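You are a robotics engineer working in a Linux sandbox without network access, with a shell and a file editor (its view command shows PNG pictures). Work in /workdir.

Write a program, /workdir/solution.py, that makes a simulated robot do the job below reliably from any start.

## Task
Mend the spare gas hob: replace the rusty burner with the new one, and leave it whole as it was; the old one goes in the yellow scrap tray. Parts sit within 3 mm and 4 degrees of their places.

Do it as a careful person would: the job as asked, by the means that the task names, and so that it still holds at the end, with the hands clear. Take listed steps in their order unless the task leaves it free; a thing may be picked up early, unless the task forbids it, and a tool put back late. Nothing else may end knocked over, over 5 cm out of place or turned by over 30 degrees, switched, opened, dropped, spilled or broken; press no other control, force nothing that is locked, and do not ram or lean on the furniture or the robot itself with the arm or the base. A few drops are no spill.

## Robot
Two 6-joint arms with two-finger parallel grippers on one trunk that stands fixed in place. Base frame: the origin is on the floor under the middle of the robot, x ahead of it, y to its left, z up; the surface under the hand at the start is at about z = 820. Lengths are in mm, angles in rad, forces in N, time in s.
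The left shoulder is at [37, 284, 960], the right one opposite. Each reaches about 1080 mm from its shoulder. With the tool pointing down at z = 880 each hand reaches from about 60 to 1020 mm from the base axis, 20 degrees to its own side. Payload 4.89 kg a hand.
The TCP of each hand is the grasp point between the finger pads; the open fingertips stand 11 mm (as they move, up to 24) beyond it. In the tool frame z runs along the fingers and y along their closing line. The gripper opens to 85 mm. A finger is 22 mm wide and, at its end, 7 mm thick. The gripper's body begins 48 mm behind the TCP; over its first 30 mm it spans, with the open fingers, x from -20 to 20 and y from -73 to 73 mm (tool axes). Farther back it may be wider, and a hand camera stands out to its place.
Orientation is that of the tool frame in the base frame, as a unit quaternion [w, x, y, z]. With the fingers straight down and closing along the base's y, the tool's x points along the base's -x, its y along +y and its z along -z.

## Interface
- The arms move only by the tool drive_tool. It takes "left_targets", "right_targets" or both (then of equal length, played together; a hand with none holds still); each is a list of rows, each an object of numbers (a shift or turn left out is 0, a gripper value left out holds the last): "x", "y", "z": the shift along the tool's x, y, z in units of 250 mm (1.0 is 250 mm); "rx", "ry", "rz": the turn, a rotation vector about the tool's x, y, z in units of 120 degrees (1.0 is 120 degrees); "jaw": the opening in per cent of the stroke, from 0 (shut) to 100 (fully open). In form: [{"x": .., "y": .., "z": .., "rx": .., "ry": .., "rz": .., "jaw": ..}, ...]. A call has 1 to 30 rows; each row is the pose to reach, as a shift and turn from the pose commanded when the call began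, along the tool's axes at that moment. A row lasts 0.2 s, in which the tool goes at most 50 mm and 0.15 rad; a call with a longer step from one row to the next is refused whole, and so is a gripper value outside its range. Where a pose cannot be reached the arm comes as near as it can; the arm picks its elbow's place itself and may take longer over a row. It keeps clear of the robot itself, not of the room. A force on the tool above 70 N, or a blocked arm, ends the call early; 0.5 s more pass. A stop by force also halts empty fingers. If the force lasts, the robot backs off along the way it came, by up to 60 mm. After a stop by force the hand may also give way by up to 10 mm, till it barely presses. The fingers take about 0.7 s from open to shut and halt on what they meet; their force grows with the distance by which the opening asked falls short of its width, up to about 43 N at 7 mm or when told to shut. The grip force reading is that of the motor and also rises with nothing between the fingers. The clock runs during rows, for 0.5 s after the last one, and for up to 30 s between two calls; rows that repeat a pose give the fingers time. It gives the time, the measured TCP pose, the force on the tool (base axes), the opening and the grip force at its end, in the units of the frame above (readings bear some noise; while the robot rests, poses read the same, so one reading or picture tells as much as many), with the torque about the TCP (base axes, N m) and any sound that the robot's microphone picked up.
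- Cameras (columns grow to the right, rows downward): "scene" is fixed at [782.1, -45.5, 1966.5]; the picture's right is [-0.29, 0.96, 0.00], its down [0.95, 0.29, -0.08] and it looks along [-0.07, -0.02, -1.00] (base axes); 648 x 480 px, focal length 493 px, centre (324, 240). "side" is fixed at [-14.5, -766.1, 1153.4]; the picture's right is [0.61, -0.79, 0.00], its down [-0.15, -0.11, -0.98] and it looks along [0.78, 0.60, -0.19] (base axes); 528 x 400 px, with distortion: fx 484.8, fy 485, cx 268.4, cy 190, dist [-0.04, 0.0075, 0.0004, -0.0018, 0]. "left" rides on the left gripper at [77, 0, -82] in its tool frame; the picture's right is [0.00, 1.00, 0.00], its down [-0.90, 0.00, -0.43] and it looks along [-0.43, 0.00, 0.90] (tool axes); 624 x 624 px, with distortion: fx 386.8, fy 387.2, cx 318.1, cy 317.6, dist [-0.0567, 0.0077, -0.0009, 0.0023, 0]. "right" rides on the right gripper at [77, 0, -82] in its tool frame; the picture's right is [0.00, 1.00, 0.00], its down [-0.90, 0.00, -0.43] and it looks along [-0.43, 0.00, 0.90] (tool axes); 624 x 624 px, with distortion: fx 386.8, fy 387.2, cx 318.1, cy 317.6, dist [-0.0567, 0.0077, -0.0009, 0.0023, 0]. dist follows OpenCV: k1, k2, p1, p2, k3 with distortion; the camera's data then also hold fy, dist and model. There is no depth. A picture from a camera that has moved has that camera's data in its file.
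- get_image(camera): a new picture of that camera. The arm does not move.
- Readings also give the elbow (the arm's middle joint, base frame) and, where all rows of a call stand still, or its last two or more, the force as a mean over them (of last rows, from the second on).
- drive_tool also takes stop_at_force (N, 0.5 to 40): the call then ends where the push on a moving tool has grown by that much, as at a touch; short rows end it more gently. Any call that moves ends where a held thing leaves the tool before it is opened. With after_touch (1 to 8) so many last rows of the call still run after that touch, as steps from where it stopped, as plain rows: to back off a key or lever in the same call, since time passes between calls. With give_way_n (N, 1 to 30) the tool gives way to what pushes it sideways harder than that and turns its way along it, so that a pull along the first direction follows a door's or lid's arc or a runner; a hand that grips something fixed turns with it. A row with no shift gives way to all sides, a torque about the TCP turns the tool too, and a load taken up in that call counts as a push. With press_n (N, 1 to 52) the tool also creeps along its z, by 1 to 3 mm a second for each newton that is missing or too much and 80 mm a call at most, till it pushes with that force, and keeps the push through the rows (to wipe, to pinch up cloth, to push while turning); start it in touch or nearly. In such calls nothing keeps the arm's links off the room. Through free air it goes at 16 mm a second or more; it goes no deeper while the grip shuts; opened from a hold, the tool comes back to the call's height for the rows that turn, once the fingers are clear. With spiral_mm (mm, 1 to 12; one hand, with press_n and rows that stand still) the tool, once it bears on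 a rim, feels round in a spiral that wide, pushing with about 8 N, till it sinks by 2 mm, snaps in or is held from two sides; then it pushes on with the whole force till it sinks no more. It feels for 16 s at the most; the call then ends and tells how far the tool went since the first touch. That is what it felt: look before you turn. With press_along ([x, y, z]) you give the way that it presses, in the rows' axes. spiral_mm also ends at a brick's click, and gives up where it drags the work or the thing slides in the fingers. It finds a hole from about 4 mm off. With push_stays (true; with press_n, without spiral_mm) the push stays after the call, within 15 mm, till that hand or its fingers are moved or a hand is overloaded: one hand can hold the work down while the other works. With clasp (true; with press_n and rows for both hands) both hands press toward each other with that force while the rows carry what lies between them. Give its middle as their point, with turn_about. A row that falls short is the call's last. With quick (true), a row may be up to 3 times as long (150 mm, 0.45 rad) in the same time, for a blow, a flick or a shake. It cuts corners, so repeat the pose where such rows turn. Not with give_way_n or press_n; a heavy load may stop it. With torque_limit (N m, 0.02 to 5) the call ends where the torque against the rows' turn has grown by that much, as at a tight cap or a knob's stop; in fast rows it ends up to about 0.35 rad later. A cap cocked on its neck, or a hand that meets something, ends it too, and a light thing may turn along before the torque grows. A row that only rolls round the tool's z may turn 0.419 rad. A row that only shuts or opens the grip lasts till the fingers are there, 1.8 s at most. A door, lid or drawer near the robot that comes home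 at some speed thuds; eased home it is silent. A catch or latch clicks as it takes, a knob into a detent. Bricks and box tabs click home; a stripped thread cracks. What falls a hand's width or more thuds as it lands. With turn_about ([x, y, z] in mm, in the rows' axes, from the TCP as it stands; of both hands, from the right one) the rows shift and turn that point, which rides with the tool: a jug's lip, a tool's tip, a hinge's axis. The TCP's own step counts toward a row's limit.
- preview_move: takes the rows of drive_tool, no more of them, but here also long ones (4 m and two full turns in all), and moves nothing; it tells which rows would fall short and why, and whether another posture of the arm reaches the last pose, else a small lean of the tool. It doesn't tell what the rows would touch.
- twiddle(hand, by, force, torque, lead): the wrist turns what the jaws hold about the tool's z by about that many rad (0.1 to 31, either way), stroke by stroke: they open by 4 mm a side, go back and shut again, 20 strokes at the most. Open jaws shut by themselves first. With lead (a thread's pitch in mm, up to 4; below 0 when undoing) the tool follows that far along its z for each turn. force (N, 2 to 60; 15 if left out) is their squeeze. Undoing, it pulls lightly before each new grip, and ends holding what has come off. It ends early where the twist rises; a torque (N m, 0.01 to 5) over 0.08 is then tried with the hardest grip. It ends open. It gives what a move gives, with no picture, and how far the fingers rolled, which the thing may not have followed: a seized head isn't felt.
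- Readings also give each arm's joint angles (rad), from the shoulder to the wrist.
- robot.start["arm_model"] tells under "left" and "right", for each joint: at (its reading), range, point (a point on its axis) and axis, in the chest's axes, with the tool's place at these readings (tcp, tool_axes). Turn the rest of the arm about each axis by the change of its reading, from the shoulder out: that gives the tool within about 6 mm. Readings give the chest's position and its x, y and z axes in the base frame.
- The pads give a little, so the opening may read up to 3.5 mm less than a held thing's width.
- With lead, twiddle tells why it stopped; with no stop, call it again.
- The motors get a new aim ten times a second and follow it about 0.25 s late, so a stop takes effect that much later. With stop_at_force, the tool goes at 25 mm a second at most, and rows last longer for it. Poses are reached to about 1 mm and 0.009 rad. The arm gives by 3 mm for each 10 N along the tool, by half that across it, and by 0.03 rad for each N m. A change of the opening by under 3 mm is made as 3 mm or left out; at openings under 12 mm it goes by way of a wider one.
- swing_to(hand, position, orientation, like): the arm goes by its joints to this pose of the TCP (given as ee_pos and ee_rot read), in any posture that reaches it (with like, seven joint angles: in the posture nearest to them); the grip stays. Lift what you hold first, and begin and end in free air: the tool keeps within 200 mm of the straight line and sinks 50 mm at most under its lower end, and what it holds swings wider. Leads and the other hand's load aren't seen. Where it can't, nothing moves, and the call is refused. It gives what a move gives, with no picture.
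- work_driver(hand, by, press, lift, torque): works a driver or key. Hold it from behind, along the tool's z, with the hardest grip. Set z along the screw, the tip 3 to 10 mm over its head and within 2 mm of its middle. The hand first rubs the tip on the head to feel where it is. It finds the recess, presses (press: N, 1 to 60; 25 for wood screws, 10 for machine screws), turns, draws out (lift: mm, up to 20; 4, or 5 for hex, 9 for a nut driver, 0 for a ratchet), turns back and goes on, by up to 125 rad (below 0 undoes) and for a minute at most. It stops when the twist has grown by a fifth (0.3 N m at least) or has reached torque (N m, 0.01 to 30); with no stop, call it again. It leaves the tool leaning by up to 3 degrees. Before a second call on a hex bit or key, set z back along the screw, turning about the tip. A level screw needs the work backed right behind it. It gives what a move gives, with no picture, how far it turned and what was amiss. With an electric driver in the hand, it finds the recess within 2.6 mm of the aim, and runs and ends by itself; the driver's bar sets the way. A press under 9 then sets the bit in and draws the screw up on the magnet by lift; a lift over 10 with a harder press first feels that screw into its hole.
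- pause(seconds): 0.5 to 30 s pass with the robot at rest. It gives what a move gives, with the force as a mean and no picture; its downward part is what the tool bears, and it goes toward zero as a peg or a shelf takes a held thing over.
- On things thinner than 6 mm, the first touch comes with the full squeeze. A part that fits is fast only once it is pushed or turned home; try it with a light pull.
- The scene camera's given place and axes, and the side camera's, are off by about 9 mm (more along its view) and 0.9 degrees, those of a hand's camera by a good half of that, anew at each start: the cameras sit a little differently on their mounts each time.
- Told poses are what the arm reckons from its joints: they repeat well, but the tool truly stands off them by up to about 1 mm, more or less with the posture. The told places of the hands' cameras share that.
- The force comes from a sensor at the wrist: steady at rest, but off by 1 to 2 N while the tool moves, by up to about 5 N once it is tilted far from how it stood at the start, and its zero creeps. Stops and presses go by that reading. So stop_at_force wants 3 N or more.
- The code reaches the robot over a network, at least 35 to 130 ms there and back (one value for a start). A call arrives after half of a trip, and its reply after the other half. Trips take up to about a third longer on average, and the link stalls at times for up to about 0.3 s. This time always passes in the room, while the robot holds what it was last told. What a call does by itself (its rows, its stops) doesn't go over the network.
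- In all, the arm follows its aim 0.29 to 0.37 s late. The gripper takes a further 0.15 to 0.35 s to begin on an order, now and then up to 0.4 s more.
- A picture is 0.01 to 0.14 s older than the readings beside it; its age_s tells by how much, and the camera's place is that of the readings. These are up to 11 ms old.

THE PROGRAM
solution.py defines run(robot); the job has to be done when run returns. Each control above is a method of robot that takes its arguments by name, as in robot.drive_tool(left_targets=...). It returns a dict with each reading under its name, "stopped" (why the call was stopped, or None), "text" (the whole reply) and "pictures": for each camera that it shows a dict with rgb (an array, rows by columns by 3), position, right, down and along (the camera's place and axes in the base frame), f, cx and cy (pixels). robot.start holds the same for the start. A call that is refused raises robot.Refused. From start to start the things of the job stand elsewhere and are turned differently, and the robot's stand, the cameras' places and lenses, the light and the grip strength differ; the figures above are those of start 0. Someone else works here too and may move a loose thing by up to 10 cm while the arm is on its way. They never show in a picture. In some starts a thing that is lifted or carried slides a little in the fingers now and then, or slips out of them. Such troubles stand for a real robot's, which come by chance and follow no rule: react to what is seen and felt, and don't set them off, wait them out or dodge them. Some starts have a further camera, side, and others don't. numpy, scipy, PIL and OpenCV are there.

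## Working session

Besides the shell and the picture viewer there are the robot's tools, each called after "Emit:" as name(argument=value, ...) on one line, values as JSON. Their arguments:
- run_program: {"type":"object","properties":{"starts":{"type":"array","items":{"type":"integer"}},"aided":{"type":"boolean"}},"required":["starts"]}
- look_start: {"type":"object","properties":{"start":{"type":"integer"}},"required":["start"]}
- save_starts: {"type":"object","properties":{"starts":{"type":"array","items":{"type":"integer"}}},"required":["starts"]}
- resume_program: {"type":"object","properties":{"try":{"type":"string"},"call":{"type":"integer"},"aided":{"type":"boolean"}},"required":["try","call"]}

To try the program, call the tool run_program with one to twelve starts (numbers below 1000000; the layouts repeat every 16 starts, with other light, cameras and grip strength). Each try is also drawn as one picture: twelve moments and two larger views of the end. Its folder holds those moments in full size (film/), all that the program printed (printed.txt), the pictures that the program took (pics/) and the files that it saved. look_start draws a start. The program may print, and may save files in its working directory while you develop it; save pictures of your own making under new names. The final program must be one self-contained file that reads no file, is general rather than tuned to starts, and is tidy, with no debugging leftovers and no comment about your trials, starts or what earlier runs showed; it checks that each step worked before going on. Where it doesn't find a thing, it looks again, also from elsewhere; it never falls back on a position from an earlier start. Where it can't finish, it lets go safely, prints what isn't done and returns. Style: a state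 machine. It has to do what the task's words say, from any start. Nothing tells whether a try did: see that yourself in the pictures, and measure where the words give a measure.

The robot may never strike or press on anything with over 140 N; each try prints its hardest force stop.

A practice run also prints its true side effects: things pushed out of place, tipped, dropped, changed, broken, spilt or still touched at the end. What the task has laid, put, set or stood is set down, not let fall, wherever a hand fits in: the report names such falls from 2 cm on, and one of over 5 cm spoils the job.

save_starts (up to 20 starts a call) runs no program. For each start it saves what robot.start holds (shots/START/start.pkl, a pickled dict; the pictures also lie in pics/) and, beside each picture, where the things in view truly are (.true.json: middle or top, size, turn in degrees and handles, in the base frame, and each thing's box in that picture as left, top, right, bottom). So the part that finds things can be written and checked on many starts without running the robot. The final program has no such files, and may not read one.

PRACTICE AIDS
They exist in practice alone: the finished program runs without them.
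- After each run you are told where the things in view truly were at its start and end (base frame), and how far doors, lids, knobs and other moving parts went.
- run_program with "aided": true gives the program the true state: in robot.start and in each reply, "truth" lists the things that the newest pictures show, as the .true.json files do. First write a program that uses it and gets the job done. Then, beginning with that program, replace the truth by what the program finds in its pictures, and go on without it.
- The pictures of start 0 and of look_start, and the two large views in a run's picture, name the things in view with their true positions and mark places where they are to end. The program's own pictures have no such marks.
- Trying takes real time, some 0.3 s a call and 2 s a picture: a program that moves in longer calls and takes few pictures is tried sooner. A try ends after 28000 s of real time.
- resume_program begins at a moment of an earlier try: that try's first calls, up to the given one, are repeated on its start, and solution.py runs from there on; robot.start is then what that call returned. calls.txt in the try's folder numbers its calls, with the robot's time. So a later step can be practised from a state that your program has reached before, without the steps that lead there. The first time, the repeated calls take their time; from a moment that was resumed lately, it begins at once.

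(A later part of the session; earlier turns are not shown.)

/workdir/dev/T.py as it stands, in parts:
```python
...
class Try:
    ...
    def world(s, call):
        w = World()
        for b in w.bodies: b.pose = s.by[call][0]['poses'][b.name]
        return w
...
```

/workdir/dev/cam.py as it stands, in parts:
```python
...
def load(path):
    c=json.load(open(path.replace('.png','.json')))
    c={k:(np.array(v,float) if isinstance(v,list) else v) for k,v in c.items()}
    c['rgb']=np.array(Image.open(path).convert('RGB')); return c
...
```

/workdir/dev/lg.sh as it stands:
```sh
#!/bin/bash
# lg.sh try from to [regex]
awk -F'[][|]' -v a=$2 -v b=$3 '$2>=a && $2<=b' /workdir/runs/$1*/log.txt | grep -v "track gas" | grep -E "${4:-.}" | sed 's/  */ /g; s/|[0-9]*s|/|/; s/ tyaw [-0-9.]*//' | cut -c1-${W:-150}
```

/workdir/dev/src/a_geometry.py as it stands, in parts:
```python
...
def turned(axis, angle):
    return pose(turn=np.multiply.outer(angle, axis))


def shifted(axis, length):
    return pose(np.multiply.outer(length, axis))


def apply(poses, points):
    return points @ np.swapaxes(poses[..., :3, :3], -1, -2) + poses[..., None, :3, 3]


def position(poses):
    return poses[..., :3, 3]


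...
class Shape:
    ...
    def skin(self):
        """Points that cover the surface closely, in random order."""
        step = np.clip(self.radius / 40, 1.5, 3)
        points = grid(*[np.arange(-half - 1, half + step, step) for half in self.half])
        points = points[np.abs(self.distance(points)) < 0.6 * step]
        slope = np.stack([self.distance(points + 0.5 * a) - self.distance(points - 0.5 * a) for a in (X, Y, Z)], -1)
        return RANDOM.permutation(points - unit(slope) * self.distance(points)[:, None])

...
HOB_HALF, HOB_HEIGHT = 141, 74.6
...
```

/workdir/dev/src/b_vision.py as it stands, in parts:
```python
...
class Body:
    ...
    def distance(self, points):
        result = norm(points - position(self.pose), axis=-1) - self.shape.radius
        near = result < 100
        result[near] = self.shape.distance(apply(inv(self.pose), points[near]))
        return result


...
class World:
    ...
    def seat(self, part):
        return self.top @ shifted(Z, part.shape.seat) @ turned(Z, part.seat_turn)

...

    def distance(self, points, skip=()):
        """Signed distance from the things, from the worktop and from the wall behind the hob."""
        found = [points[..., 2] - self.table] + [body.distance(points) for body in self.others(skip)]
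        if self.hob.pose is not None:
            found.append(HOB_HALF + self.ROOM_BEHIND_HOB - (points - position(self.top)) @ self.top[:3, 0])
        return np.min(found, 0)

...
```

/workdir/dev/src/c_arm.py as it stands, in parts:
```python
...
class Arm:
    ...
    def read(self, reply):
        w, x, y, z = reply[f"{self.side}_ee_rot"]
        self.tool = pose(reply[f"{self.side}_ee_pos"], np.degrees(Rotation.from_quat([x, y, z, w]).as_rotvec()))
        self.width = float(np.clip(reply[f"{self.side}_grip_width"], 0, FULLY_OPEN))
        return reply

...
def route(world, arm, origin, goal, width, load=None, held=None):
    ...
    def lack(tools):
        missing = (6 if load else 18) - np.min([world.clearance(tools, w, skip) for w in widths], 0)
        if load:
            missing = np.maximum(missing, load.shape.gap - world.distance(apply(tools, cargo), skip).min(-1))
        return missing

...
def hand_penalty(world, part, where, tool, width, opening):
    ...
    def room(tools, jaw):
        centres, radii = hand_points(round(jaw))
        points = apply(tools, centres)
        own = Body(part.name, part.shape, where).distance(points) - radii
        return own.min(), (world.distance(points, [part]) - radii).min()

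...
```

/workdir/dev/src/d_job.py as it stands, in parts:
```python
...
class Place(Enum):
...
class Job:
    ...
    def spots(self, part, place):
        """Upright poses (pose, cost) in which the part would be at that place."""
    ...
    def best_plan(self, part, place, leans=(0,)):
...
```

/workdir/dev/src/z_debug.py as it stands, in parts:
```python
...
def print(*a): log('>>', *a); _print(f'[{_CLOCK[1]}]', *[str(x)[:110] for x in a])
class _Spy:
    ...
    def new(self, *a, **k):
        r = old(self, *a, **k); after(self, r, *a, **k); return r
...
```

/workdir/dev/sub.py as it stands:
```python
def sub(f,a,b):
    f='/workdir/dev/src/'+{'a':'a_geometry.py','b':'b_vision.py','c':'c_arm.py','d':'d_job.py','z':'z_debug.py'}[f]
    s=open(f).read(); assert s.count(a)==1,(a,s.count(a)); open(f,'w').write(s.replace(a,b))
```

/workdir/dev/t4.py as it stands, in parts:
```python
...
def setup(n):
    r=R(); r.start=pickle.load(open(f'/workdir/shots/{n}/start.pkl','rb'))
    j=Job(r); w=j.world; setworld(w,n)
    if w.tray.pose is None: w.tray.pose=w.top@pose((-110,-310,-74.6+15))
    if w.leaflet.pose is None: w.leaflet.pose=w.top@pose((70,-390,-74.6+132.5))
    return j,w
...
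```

```bash
cd /workdir/dev; python sm.py 026 | grep -v "feel\|fit " | cut -c1-170; W=150 ./lg.sh 026_start59 183 197 "TASK|located|fit|>>"; W=150 ./lg.sh 026_start62 183 197 "TASK|located|fit|>>"
```

```text
== 026_start59 pan>Ar flame>Ar drip>Ar rusty>Tr new>Sl new>Sl drip>Sl flame>Sr flame>Sr pan>Sr pan>Sr
[183|336s|33] >> TEST OFF new burner [-4.5 2.5 0. ] 0
[187|342s|33] >> approach: the new burner isn't seen where it was
[236|428s|40] >> TEST OFF drip bowl [ 2.9 -1.7 0. ] 0
[245|441s|40] load drip bowl [701.3 44.7 911.6] tilt 3.3 hd 0.1 | err [ 0.3 -1.3 -0.4] ttilt 4 tyaw 1.0 slid [-1.6 -2.1 0.3] [-3.1 0.1 0. ] w 4.5 0.63
[261|473s|44] >> TEST OFF flame cap [2.1 2.5 0. ] 0
[334|591s|47] located flame cap [803.6 -48.8 914.5] tilt 14.9 hd -0.2 | err [ 0.6 -0.8 -0.5] ttilt 9 tyaw 1.0
[338|600s|49] hover flame cap [803.6 -48.7 915.3] tilt 9.3 hd 0.3 | err [ 0.6 -0.7 0.3] ttilt 9 tyaw 1.0
[363|637s|51] >> TEST OFF pan support [-4.8 2.7 0. ] 0
== 026_start60 pan>Ar flame>Ar drip>Ar rusty>Tr new>Sl drip>Sr drip>Sr flame>Sr pan>Sr pan>Sr
[182|336s|36] >> TEST OFF new burner [2.8 2.4 0. ] 0
[261|467s|41] >> TEST OFF drip bowl [-3.2 -2.3 0. ] 0
[289|520s|43] located drip bowl [ 799.3 -153.2 902.9] tilt 4.8 hd -0.1 | err [ 1.3 -0.2 0.9] ttilt 5 tyaw 3.0
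[293|526s|44] hover drip bowl [ 799.9 -153.1 902.7] tilt 4.6 hd -0.1 | err [ 1.9 -0.1 0.7] ttilt 5 tyaw 3.0
[321|570s|55] >> TEST OFF flame cap [-3.8 -0.2 0. ] 0
[358|637s|58] >> TEST OFF pan support [2.5 3.1 0. ] 0
== 026_start61 pan>Ar flame>Ar drip>Ar rusty>Tr new>Sl new>Sl drip>Sl flame>Sr flame>Sr pan>Sr pan>Sr
[62|113s|18] load pan suppo [ 704.5 -258.2 925.9] tilt 0.4 hd -0.3 | err [-0.5 0.8 -0.1] ttilt 1 tyaw 0.0 slid [1. 1. 4.7] [-0.3 -0. 0.3] w 54.8 0.62
[183|347s|33] >> TEST OFF new burner [4.5 0.4 0. ] 0
[250|457s|37] located new burne [791. -46.6 888.4] tilt 24.5 hd 44.7 | err [-1. 0.4 -0.6] ttilt 25 tyaw 29.0
[254|463s|37] hover new burne [790.9 -46.5 888.5] tilt 24.9 hd 44.7 | err [-1.1 0.5 -0.5] ttilt 25 tyaw 29.0
[262|476s|38] load new burne [792.2 -46.2 905.4] tilt 22.2 hd 44.3 | err [-1.8 -0.2 -0.6] ttilt 22 tyaw 32.0 slid [ 9.2 -0.4 18.7] [ 2.1 2.3 -0.2] w 58.1 0.64
[277|505s|40] >> TEST OFF drip bowl [ 2.8 -3.5 0. ] 0
[293|536s|42] load drip bowl [716.3 94.2 911.9] tilt 4.0 hd -0.2 | err [-0.7 0.2 -1.1] ttilt 4 tyaw -3.0 slid [ 2. -1.4 2.1] [-4.3 -0.2 0. ] w 4.0 0.68
[297|544s|42] load drip bowl [774. -4.9 933.3] tilt 1.8 hd 0.3 | err [-1. 0.1 -0.7] ttilt 2 tyaw -2.0 slid [ 2.4 -1.4 2.3] [-4.6 -0.3 0. ] w 4.3 0.71
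[311|570s|46] >> TEST OFF flame cap [2.6 3.8 0. ] 0
[385|690s|49] located flame cap [801.7 -47.4 914.9] tilt 8.0 hd 0.1 | err [-0.3 0.6 -0.1] ttilt 9 tyaw 1.0
[389|698s|51] hover flame cap [801.9 -47.3 914.8] tilt 8.5 hd 0.1 | err [-0.1 0.7 -0.2] ttilt 9 tyaw 1.0
[415|737s|54] >> TEST OFF pan support [-0. 0. 0.] -4.5
== 026_start62 pan>Ar flame>Ar drip>Ar rusty>Tr new>Sl new>Sl drip>Sl flame>Sr pan>Sr pan>Sr
[123|232s|25] load drip bowl [803.2 -49.6 927.2] tilt 3.3 hd -0.1 | err [1.2 0.4 0.2] ttilt 3 tyaw 0.0 slid [-1.1 -1.2 -0.1] [-3.2 -0.3 0. ] w 4.3 0.56
[128|243s|25] load drip bowl [700.6 48.3 918.1] tilt 0.3 hd 0.1 | err [1.6 0.3 0.1] ttilt 0 tyaw 1.0 slid [-1.7 -1.6 -0.1] [-3.6 -0.2 -0. ] w 4.3 0.58
[183|347s|32] >> TEST OFF new burner [-4.8 1.7 0. ] 0
[187|354s|32] >> approach: the new burner isn't seen where it was
[246|461s|41] >> TEST OFF drip bowl [1.7 4.1 0. ] 0
[258|480s|42] load drip bowl [703.8 49.3 911.9] tilt 2.9 hd 0.2 | err [ 1.8 0.3 -0.1] ttilt 3 tyaw 3.0 slid [-2.9 -1. 0.8] [-3.3 0.1 0. ] w 4.3 0.58
[269|502s|43] load drip bowl [803. -45.2 931.3] tilt 1.3 hd 0.0 | err [ 1. -0.2 0.3] ttilt 2 tyaw 3.0 slid [-2.8 -1.5 0.6] [-4.7 0.4 -0. ] w 4.3 0.54
[282|526s|46] >> TEST OFF flame cap [-4.3 2.8 0. ] 0
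[346|635s|49] >> TEST OFF pan support [-2.1 -2.9 0. ] 0
[369|689s|54] load pan suppo [ 754.8 -116.1 954.3] tilt 0.5 hd -0.1 | err [ 0.8 -0.1 0.3] ttilt 0 tyaw 1.0 slid [ 0.9 1.7 -0.2] [0.2 0.3 0.6] w 54.7 0.37
== 026_start63 pan>Ar flame>Ar drip>Ar rusty>Tr new>Sl drip>Sr flame>Sr flame>Sr pan>Sr pan>Sr
[182|332s|36] >> TEST OFF new burner [-3.4 1.6 0. ] 0
[228|416s|42] >> TEST OFF drip bowl [3.3 2.4 0. ] 0
[273|492s|51] >> TEST OFF flame cap [0. 4.8 0. ] 0
[349|612s|53] located flame cap [850.5 -98.1 915.3] tilt 7.9 hd -0.1 | err [-0.5 -1.1 0.3] ttilt 8 tyaw 1.0
[353|624s|59] hover flame cap [850.5 -98. 915.4] tilt 8.1 hd -0.1 | err [-0.5 -1. 0.4] ttilt 8 tyaw 1.0
[377|659s|61] >> TEST OFF pan support [0. 0. 0.] 4.5
[391|688s|64] load pan suppo [ 722.1 -493.3 912.1] tilt 0.8 hd 1.0 | err [ 0.1 -0.3 0.1] ttilt 1 tyaw 2.0 slid [0.6 0.5 3.8] [ 0. -0.4 0.6] w 54.7 0.62
[183|32] fit new burne n1 v[180, 183] 0.77 [829.1 198.9 848.1] tilt 0.3
[183|32] located new burne [829. 198.9 848.3] tilt 0.1 hd 14.7 | err [-0. -1.1 0.3] ttilt 0
[183|33] >> TEST OFF new burner [-4.5 2.5 0. ] 0
[183|33] TASK new burner -> SEAT left cost 1.1 depth 17 open 75 goal [ -4.5 2.5 -14.4] tilt 0 hd -15 [-7. 5. 1. 6.] [-24. 5. -0. -6.]
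[187|33] fit new burne n1 v[187] 0.07 [841.4 212.9 848.4] tilt 0.1
[187|33] >> approach: the new burner isn't seen where it was
[195|33] fit new burne n1 v[192, 195] 0.09 [827.5 195.9 850. ] tilt 3.5
[195|34] fit new burne n3800 v[192, 195] 0.75 [877.4 227.2 848.4] tilt 0.2
[195|34] located new burne [877.3 227.2 848.6] tilt 0.0 hd 14.7 | err [ 0.3 -0.8 0.6] ttilt 0
[183|31] fit new burne n1 v[180, 183] 0.73 [856.4 215.8 847.8] tilt 0.5
[183|31] located new burne [856.3 215.8 848.1] tilt 0.1 hd -20.3 | err [1.3 0.8 0.1] ttilt 0
[183|32] >> TEST OFF new burner [-4.8 1.7 0. ] 0
[183|32] TASK new burner -> SEAT left cost 1.1 depth 17 open 75 goal [ -4.8 1.6 -14.4] tilt 0 hd -45 [-5. 5. -0. -0.] [-23. 5. -1. -7.]
[187|32] fit new burne n1 v[187] 0.03 [847.3 209.3 847.9] tilt 0.1
[187|32] >> approach: the new burner isn't seen where it was
[195|32] fit new burne n1 v[192, 195] 0.07 [853.4 208.5 846.9] tilt 2.0
[195|33] fit new burne n3800 v[192, 195] 0.24 [794.9 174.5 836.9] tilt 137.1
```

```bash
cd /workdir/dev; cat t4.py; W=150 ./lg.sh 026_start62 195 225 "TASK|located|fit|>>"
```

```text
from T import *
class R: 
    Refused=Exception
def setup(n):
    r=R(); r.start=pickle.load(open(f'/workdir/shots/{n}/start.pkl','rb'))
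    j=Job(r); w=j.world; setworld(w,n)
    if w.tray.pose is None: w.tray.pose=w.top@pose((-110,-310,-74.6+15))
    if w.leaflet.pose is None: w.leaflet.pose=w.top@pose((70,-390,-74.6+132.5))
    return j,w
if __name__=='__main__':
    j,w=setup(7)
    for part in (w.support,w.cap):
        p=j.best_plan(part,Place.ASIDE); part.pose=p.goal; print(position(inv(w.top)@p.goal))
    sp=j.spots(w.bowl,Place.ASIDE); print([(position(inv(w.top)@s),c) for s,c in sp])
    print([(b.name,position(inv(w.top)@b.pose)) for b in w.others()])
    j,w=setup(2)
    for arm in (j.right,j.left):
      for z in (935,995,1050):
        for lean in (0,5,10,15):
            t=pose((901,-150,z))@turned(Y,-lean)@DOWN
            angles, joint = arm.posture(t[None]); print(arm.side,z,lean,angles.round(), np.sqrt(np.maximum(((joint - arm.base) ** 2).sum(-1) - arm.OFFSET ** 2, 0)))
    print(arm.base)
[195|32] fit new burne n1 v[192, 195] 0.07 [853.4 208.5 846.9] tilt 2.0
[195|33] fit new burne n3800 v[192, 195] 0.24 [794.9 174.5 836.9] tilt 137.1
[202|35] fit new burne n87552 v[199, 202] 0.76 [790.7 169.8 848.5] tilt 0.6
[209|36] fit new burne n1 v[206, 209] 0.75 [790.7 169.8 848.8] tilt 0.5
[209|36] located new burne [790.6 169.7 848.7] tilt 0.1 hd -20.3 | err [1.6 0.7 0.7] ttilt 0
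[215|36] fit new burne n1 v[212, 215] 0.74 [791. 169.8 848. ] tilt 0.4
[215|36] located new burne [790.8 169.8 848.2] tilt 0.1 hd -20.3 | err [1.8 0.8 0.2] ttilt 0
[215|37] TASK new burner -> SEAT left cost 1.6 depth 17 open 75 goal [ 0. 0. -14.4] tilt 0 hd -75 [-10. 4. 3. 34.] [-23. 5. -1. -7.]
[219|37] fit new burne n1 v[219] 0.63 [790.5 169.8 848.5] tilt 0.1
```

```bash
cd /workdir/dev; cat > t6.py <<'E'
"""is there a plan wherever someone may have moved a thing to?"""
from t4 import *
rng=np.random.default_rng(int(sys.argv[1])); T0=time.time(); n=Counter(); bad=Counter()
def move(w,b,on_hob=False):
    home=b.pose
    for _ in range(300):
        c=shifted(turned(Z,rng.uniform(0,360))[:3,0],rng.uniform(40,100))@home@turned(Z,rng.uniform(-25,25))
        p=position(inv(w.top)@c)
        if on_hob and (np.abs(p[:2]).max()>141-15 or norm(p[:2])<70+b.shape.footing*.3): continue
        if not on_hob and p[0]<-185+(0.5*b.shape.half[0]): continue
        if w.distance(apply(shifted(Z,5)@c,b.shape.skin[:1500]),[b]).min()<4: continue
        b.pose=c; return p
    return None
def attempt(j,w,lay,b,part,place,on_hob=False):
    keep=b.pose; p=move(w,b,on_hob)
    if p is not None:
        j.shunned=[]; t=time.time(); plan=j.best_plan(part,place); n[b.name]+=1
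        if plan is None:
            j.shunned=[]; other=j.best_plan(part,Place.ASIDE); bad[b.name]+=1
            print(lay,b.name,'at',p.round(),'hob',position(w.top).round(),'NO PLAN; aside:',other is not None,f'{time.time()-t:.0f}s',flush=True)
    b.pose=keep; j.shunned=[]
while time.time()-T0<480:
    lay=int(rng.integers(16)); j,w=setup(lay)
    if w.new.pose is None: continue
    for part in (w.support,w.cap,w.bowl):
        j.shunned=[]; part.pose=j.best_plan(part,Place.ASIDE).goal
    attempt(j,w,lay,w.tray,w.old,Place.TRAY)
    w.old.pose=j.spots(w.old,Place.TRAY)[0][0]
    if position(w.new.pose)[2]>851: keep=w.new.pose; w.new.pose=shifted(Z,-5.5)@keep
    for _ in range(4): attempt(j,w,lay,w.new,w.new,Place.SEAT)
    w.new.pose=w.seat(w.new)
    for part in (w.bowl,w.cap,w.support):
        attempt(j,w,lay,part,part,Place.SEAT,position(part.pose)[2]>890); part.pose=w.seat(part)
print(n,bad)
E
(timeout 570 python t6.py 0 > /tmp/c0.txt 2>&1 & timeout 570 python t6.py 1 > /tmp/c1.txt 2>&1; wait); cat /tmp/c0.txt /tmp/c1.txt
```

```text
15 new burner at [136. 342. -47.] hob [ 851. -100.  895.] NO PLAN; aside: False 9s
Counter({'new burner': 108, 'scrap tray': 27, 'drip bowl': 27, 'flame cap': 27, 'pan support': 27}) Counter({'new burner': 1})
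12 new burner at [138. 274. -47.] hob [ 801. -150.  895.] NO PLAN; aside: False 13s
0 new burner at [140. 237. -47.] hob [801. -50. 895.] NO PLAN; aside: False 9s
12 new burner at [135. 288. -47.] hob [ 801. -150.  895.] NO PLAN; aside: False 16s
Counter({'new burner': 88, 'scrap tray': 22, 'drip bowl': 22, 'flame cap': 22, 'pan support': 22}) Counter({'new burner': 3})
```

```bash
cd /workdir/dev; python - <<'E'
from sub import sub
sub('b','''    def distance(self, points, skip=()):
        """Signed distance from the things, from the worktop and from the wall behind the hob."""''','''    def distance(self, points, skip=(), leeway=0):
        """Signed distance from the things, the worktop and the wall behind the hob, which counts as `leeway` farther off."""''')
sub('b','found.append(HOB_HALF + self.ROOM_BEHIND_HOB - (points','found.append(HOB_HALF + self.ROOM_BEHIND_HOB + leeway - (points')
sub('c','''            missing = np.maximum(missing, load.shape.gap - world.distance(apply(tools, cargo), skip).min(-1))
''','''            gap = load.shape.gap
            missing = np.maximum(missing, gap - world.distance(apply(tools, cargo), skip, gap + 5).min(-1))
''')
sub('c','(world.distance(points, [part]) - radii).min()','(world.distance(points, [part], -16) - radii).min()')
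s=open('t6.py').read()
s=s.replace("        if w.distance(apply(shifted(Z,5)@c,b.shape.skin[:1500]),[b]).min()<4: continue","        if w.distance(apply(shifted(Z,5)@c,b.shape.skin[:1500]),[b],3).min()<4: continue\n        if b is w.new and rng.random()<0.9 and w.distance(apply(shifted(Z,30)@c,b.shape.skin[:1500]),[b]).min()>20: continue")
open('t6.py','w').write(s)
E
(timeout 570 python t6.py 2 > /tmp/c0.txt 2>&1 & timeout 570 python t6.py 3 > /tmp/c1.txt 2>&1; wait); cat /tmp/c0.txt /tmp/c1.txt
```

```text
12 new burner at [140. 185. -47.] hob [ 801. -150.  895.] NO PLAN; aside: False 8s
Counter({'new burner': 92, 'scrap tray': 23, 'drip bowl': 23, 'flame cap': 23, 'pan support': 23}) Counter({'new burner': 1})
Counter({'new burner': 92, 'scrap tray': 23, 'drip bowl': 23, 'flame cap': 23, 'pan support': 23}) Counter()
```

```bash
cd /workdir/dev; cat build.sh; wc -l src/*; cat src/a_geometry.py
```

```text
#!/bin/bash
# build.sh final | debug [experiment.py]
cd /workdir/dev
cat src/[a-y]_*.py > /workdir/solution.py
[ "$1" = final ] || cat src/z_debug.py $2 >> /workdir/solution.py
python -m py_compile /workdir/solution.py && wc -l /workdir/solution.py
  330 src/a_geometry.py
  493 src/b_vision.py
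  303 src/c_arm.py
  513 src/d_job.py
   67 src/z_debug.py
 1706 total
"""Replace the rusty burner of the spare gas hob and put the hob together again.

The things of the job are found by fitting their shapes to the edges and colours
in the pictures. A state machine then moves one part at a time (approach, grasp,
carry, set down, check), and picks each move from what it last saw, so a part that
has slipped or been moved is simply found and taken again.

Lengths are in mm and angles in degrees. A pose is a 4 x 4 matrix; the helpers
also take stacks of poses.
"""
import itertools
import math
from collections import Counter
from dataclasses import dataclass, field
from enum import Enum, auto
from functools import cached_property, lru_cache, partial

import cv2
import numpy as np
from numpy.linalg import inv, norm
from scipy.spatial.transform import Rotation

RANDOM = np.random.default_rng(0)
X, Y, Z = np.eye(3)


# ---------------------------------------------------------------------------- poses

def pose(shift=(0, 0, 0), turn=(0, 0, 0)):
    """The pose with this position and this rotation vector."""
    shift, turn = np.broadcast_arrays(np.asarray(shift, float), np.asarray(turn, float))
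    matrix = np.zeros(shift.shape[:-1] + (4, 4))
    rotation = Rotation.from_rotvec(np.radians(turn).reshape(-1, 3)).as_matrix()
    matrix[..., :3, :3] = rotation.reshape(shift.shape + (3,))
    matrix[..., :3, 3] = shift
    matrix[..., 3, 3] = 1
    return matrix


def turned(axis, angle):
    return pose(turn=np.multiply.outer(angle, axis))


def shifted(axis, length):
    return pose(np.multiply.outer(length, axis))


def apply(poses, points):
    return points @ np.swapaxes(poses[..., :3, :3], -1, -2) + poses[..., None, :3, 3]


def position(poses):
    return poses[..., :3, 3]


def placed(poses, point):
    """The same orientation at another position."""
    return pose(point - position(poses)) @ poses


def tilt(poses):
    return np.degrees(np.arccos(np.clip(poses[..., 2, 2], -1, 1)))


def heading(poses):
    """The turn about the vertical that is left when the tilt is taken out."""
    return np.degrees(np.arctan2(poses[..., 1, 0] - poses[..., 0, 1], poses[..., 0, 0] + poses[..., 1, 1]))


def wrap(angle, period=360):
    return (angle + period / 2) % period - period / 2


def rotation_vector(poses):
    return np.degrees(Rotation.from_matrix(poses[..., :3, :3]).as_rotvec())


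def difference(first, second):
    """How far apart two poses are: (distance, angle)."""
    step = inv(first) @ second
    return norm(position(step)), norm(rotation_vector(step))


def unit(vectors):
    return vectors / np.maximum(norm(vectors, axis=-1, keepdims=True), 1e-9)


def grid(*axes):
    return np.stack(np.meshgrid(*axes, indexing="ij"), -1).reshape(-1, len(axes)).astype(float)


def sphere(count):
    """Directions spread evenly over a sphere."""
    height = 1 - (2 * np.arange(count) + 1) / count
    angle = np.arange(count) * math.pi * (3 - math.sqrt(5))
    ring = np.sqrt(1 - height ** 2)
    return np.stack([ring * np.cos(angle), ring * np.sin(angle), height], -1)


# --------------------------------------------------------------------------- shapes
# A solid is a function that gives the signed distance of points from its surface.
# An edge is an array of rows (point, tangent, normal); the normal is zero on a
# crease, and on a round wall it tells from where the point lies on the outline.

def outline(corners, cell=0.25, pad=30):
    """Signed distance from a polygon in the plane."""
    corners = np.array(corners, float)
    low, high = corners.min(0) - pad, corners.max(0) + pad
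    inside = np.zeros(((high - low) / cell + 2).astype(int)[::-1], np.uint8)
    cv2.fillPoly(inside, [np.round((corners - low) / cell).astype(np.int32)], 1)
    table = cell * (cv2.distanceTransform(1 - inside, cv2.DIST_L2, 0) - cv2.distanceTransform(inside, cv2.DIST_L2, 0))

    def distance(u, v):
        near_u, near_v = np.clip(u, low[0], high[0]), np.clip(v, low[1], high[1])
        found = table[((near_v - low[1]) / cell + 0.5).astype(int), ((near_u - low[0]) / cell + 0.5).astype(int)]
        return found + 0.7 * np.hypot(u - near_u, v - near_v)
    return distance


def revolved(profile):
    section = outline(profile)
    return lambda p: section(np.hypot(p[..., 0], p[..., 1]), p[..., 2])


def box(low, high):
    middle, half = np.add(low, high) / 2, np.subtract(high, low) / 2

    def distance(p):
        beyond = np.abs(p - middle) - half
        return norm(np.maximum(beyond, 0), axis=-1) + np.minimum(beyond.max(-1), 0)
    return distance


def union(*solids):
    return lambda p: np.min([solid(p) for solid in solids], 0)


def without(solid, hollow):
    return lambda p: np.maximum(solid(p), -hollow(p))


def circle(radius, height, step=4):
    angle = np.linspace(0, 2 * math.pi, max(24, round(2 * math.pi * radius / step)), endpoint=False)
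    outward = np.outer(np.cos(angle), X) + np.outer(np.sin(angle), Y)
    return np.stack([radius * outward + height * Z, np.cross(Z, outward), 0 * outward], 1)


def wall(radius, low, high):
    rings = np.concatenate([circle(radius, z, radius / 12) for z in np.arange(low + 1.5, high - 1, 2.5)])
    return np.stack([rings[:, 0], 0 * rings[:, 0] + Z, np.cross(rings[:, 1], Z)], 1)


def lines(*corners, step=4, inset=2):
    rows = []
    for start, end in zip(np.array(corners, float), np.array(corners[1:], float)):
        length, tangent = norm(end - start), unit(end - start)
        rows += [(start + s * tangent, tangent, 0 * Z) for s in np.arange(inset, length - inset + 0.1, step)]
    return np.array(rows)


def rectangle(half_x, half_y, height, **spacing):
    return lines(*[(a * half_x, b * half_y, height) for a, b in ((1, 1), (-1, 1), (-1, -1), (1, -1), (1, 1))], **spacing)


def hidden(solid, points, toward, length):
    """Whether the solid lies on the rays that leave the points in these directions."""
    steps = np.concatenate([np.arange(1.5, 12, 1.5), np.arange(12, length, 2.5)])
    return solid(points[:, None] + steps[:, None] * toward[..., None, :]).min(1) < -0.45


SIGHT_LINES = sphere(150)


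@dataclass
class Grip:
    """A place where a part is held, with the fingers closing along one of its radii.

    A hold that leaves the fingers less far apart than `firm` is a loose one.
    """
    radius: float
    height: float
    width: float
    depths: tuple
    leans: range
    cost: float = 0.0
    firm: float = 0.0


class Shape:
    """The form and the colour of a thing, with its origin at the middle of its height.

    The measures are given from the hob's top for its parts, so that `seat` tells
    how high a part's origin is when it is in its place. `period` is the turn after
    which the thing looks the same again, and 0 for a round one; `sides` are the turns
    at which its grips repeat. A part laid aside stays `keep_out` from the hob's middle,
    on ground that is level within `footing`; it is carried `gap` clear of other things.
    """

    def __init__(self, solid, edges, half, heights, colour, period=0, grips=(), sides=np.arange(0, 360, 15),
                 keep_out=0, footing=0, gap=0):
        self.seat = sum(heights) / 2
        self.half = np.array([*np.broadcast_to(half, 2), heights[1] - self.seat])
        self.distance = lambda points: solid(points + self.seat * Z)
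        self.edges = np.concatenate(edges) - np.array([self.seat * Z, 0 * Z, 0 * Z])
        self.colour, self.period, self.grips, self.sides = colour, period, grips, sides
        self.keep_out, self.footing, self.gap = keep_out, footing, gap
        self.radius = norm(self.half)

    @cached_property
    def skin(self):
        """Points that cover the surface closely, in random order."""
        step = np.clip(self.radius / 40, 1.5, 3)
        points = grid(*[np.arange(-half - 1, half + step, step) for half in self.half])
        points = points[np.abs(self.distance(points)) < 0.6 * step]
        slope = np.stack([self.distance(points + 0.5 * a) - self.distance(points - 0.5 * a) for a in (X, Y, Z)], -1)
        return RANDOM.permutation(points - unit(slope) * self.distance(points)[:, None])

    @cached_property
    def templates(self):
        """For each line of sight, a sample of the edges and of the surface seen along it."""
        edges, patches = [], []
        for sight in SIGHT_LINES:
            rows = self.edges[np.abs(self.edges[:, 2] @ sight) < 0.045]
            for found, kept, points, count in ((edges, rows, rows[:, 0], 72), (patches, self.skin[:120], self.skin[:120], 24)):
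                seen = ~hidden(self.distance, points, sight, min(self.radius, 60) * 1.5)
                choice = kept[seen] if seen.any() else kept
                found.append(choice[np.linspace(0, len(choice) - 1, count).astype(int)])
        return np.array(edges, np.float32), np.array(patches, np.float32)


def burner_shape(colour):
    profile = [(0, -43), (11.3, -43), (11.3, -25), (40, -25), (40, -21), (28, -21), (29, -17), (29, 14.2),
               (20, 14.2), (20, 8.2), (0, 8.2)]
    edges = [circle(r, z, 3) for r, z in ((11.3, -43), (40, -25), (40, -21), (29, 14.2), (19.9, 13.7))]
    grips = (Grip(0, 2, 58, (17, 11, 5), range(-135, 136, 5)), Grip(0, -36, 22.6, (7, 3), range(105, 256, 15), 6))
    edges += [wall(29, -17, 14.2), wall(11.3, -43, -25)]
    return Shape(revolved(profile), edges, 40, (-43, 14.2), colour, 0, grips, keep_out=128, footing=24, gap=11)


def cap_shape():
    profile = [(0, 8.6), (19, 8.6), (19, 14.3), (27, 14.3), (27, 22), (19, 23.7), (9, 24.8), (0, 25)]
    edges = [circle(r, z, 2.5) for r, z in ((19, 8.6), (27, 14.3), (27, 22))] + [wall(27, 14.3, 22)]
    grips = (Grip(0, 18.2, 54, (6, 3, 2.2, 1.2), range(-180, 180, 5)), Grip(0, 11, 54, (7, 5), range(120, 241, 10), 3))
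    return Shape(revolved(profile), edges, 27, (8.6, 25), "gold", 0, grips, keep_out=126, footing=38, gap=7)


def bowl_shape():
    profile = [(33, -12), (65, -12), (67.6, 0), (86, 0), (86, 13), (82.2, 13), (82.2, 3), (65.3, 3), (62.6, -9), (33, -9)]
    edges = [circle(r, z, 6) for r, z in ((86, 0), (86, 13), (82.2, 13), (82.2, 3), (65.3, 3), (62.6, -9), (33, -9))]
    grips = (Grip(84, 8, 4, (4.4, 2.8, 1.5), range(-20, 21, 5), firm=3.45),)
    return Shape(revolved(profile), edges, 86, (-12, 13), "steel", 0, grips, np.arange(0, 360, 22.5),
                 keep_out=128, footing=40, gap=9)


def support_shape():
    ring = [(89.3, 1.2), (95.9, 0), (96, 8), (89.2, 8)]
    prong = [(89, 27.2), (44, 33.6), (44, 41), (95.6, 41), (99.5, 37.2), (99.5, 8), (89, 8)]
    side = outline(prong)

    def prongs(p):
        along, across = np.abs(p[..., 0] + p[..., 1]) / math.sqrt(2), np.abs(p[..., 0] - p[..., 1]) / math.sqrt(2)
        flat, off = side(np.maximum(along, across), p[..., 2]), np.minimum(along, across) - 2.5
        return np.where((flat > 0) & (off > 0), np.hypot(flat, off), np.maximum(flat, off))

    faces = np.concatenate([lines(*[(r, y, z) for r, z in prong[:-1]], step=4) for y in (-2.4, 2.4)])
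    edges = [circle(r, z, 7) for r, z in ring] + [faces @ turned(Z, 45 + 90 * k)[:3, :3].T for k in range(4)]
    grips = (Grip(71.5, 35.5, 55, (17, 11, 6), range(-45, 46, 5)),)
    return Shape(union(revolved(ring), prongs), edges, 96, (0, 41), "iron", 90, grips, np.arange(45, 360, 90),
                 keep_out=230, footing=96, gap=14)


HOB_HALF, HOB_HEIGHT = 141, 74.6


def hob_shape():
    case = without(box((-HOB_HALF, -HOB_HALF, -HOB_HEIGHT), (HOB_HALF, HOB_HALF, 0)),
                   revolved([(-9, -45), (70, -45), (70, 60), (-9, 60)]))
    socket = revolved([(12.3, -46), (19.5, -46), (19.5, -25), (12.3, -25)])
    knob = box((-170, -95, -60), (-HOB_HALF, -45, -10))
    edges = [rectangle(HOB_HALF, HOB_HALF, 0, step=7, inset=6), circle(70, 0, 5), circle(19.5, -25), circle(12.3, -25)]
    return Shape(union(case, socket, knob), edges, (170, HOB_HALF), (-HOB_HEIGHT, 0), "red", 90)


def tray_shape():
    solid = without(box((-62.5, -75, 0), (62.5, 75, 30)), box((-55, -68, 4), (55, 68, 90)))
    return Shape(solid, [rectangle(62.5, 75, 30, inset=14)], (62.5, 75), (0, 30), "yellow", 180)


def block_shape():
    solid = without(box((-37.5, -37.5, 0), (37.5, 37.5, 24)), revolved([(-9, 6), (12.5, 6), (12.5, 60), (-9, 60)]))
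    return Shape(solid, [rectangle(37.5, 37.5, 24), rectangle(37.5, 37.5, 0)], 37.5, (0, 24), "beech", 90)


def leaflet_shape():
    side = outline([(-96.5, 0), (96.5, 0), (44, 265)], cell=1)
    face = lines((-96.5, -210, 2), (-96.5, 210, 2), (44, 210, 264), (44, -210, 264), (-96.5, -210, 2), step=10)
    return Shape(lambda p: np.maximum(side(p[..., 0], p[..., 2]), np.abs(p[..., 1]) - 210), [face],
                 (96.5, 210), (0, 265), "paper", 360)


# ------------------------------------------------------------------------- the hand

def fingertip(width):
    """How far the fingertips stand beyond the TCP at this opening."""
    return math.sqrt(57.15 ** 2 - (width / 2 - 4.9) ** 2) - 32.34


def finger_boxes(width):
    """Boxes (low, high) in the tool's frame that hold the fingers; the pads and their backs come first."""
    tip, inner = fingertip(width), width / 2
    knuckle = ((-19.5, inner + 1, tip - 58), (19.5, inner + 30, tip - 39))
    root = ((-15, 40, -80), (15, max(inner + 30, 68), -46))
    one = np.array([((-10.5, inner, tip - 38), (10.5, inner + 6.8, tip)),
                    ((-7.5, inner + 6.8, tip - 40), (7.5, inner + 12.5, tip - 8)),
                    ((-19.5, 0, -80), (19.5, 40, -50)), *np.linspace(knuckle, root, 4)])
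    return np.sort(np.stack([one, one * (1, -1, 1)], 1).reshape(-1, 2, 3), axis=1)


@lru_cache(maxsize=None)
def hand_points(width):
    """Balls (centres, radii) that cover the hand with its camera and wrist, with some room to spare."""
    balls = [(0, 0, -112, 46), (0, 0, -150, 48), (0, 0, -195, 52), (0, 0, -245, 68), (0, 32, -95, 32), (0, -32, -95, 32),
             (45, 0, -112, 26), (84, 14, -96, 28), (84, -14, -96, 28)]
    for index, (low, high) in enumerate(finger_boxes(width)):
        step, spare = (5, 0) if index < 4 else (15, 4)
        points = grid(*[np.linspace(a, b, math.ceil((b - a) / step) + 1) for a, b in zip(low, high)])
        on_edge = (np.isclose(points, low) | np.isclose(points, high)).sum(1) >= 2
        balls += [(*point, spare) for point in points[on_edge]]
    balls = np.array(balls, float)
    return balls[:, :3], balls[:, 3]
```

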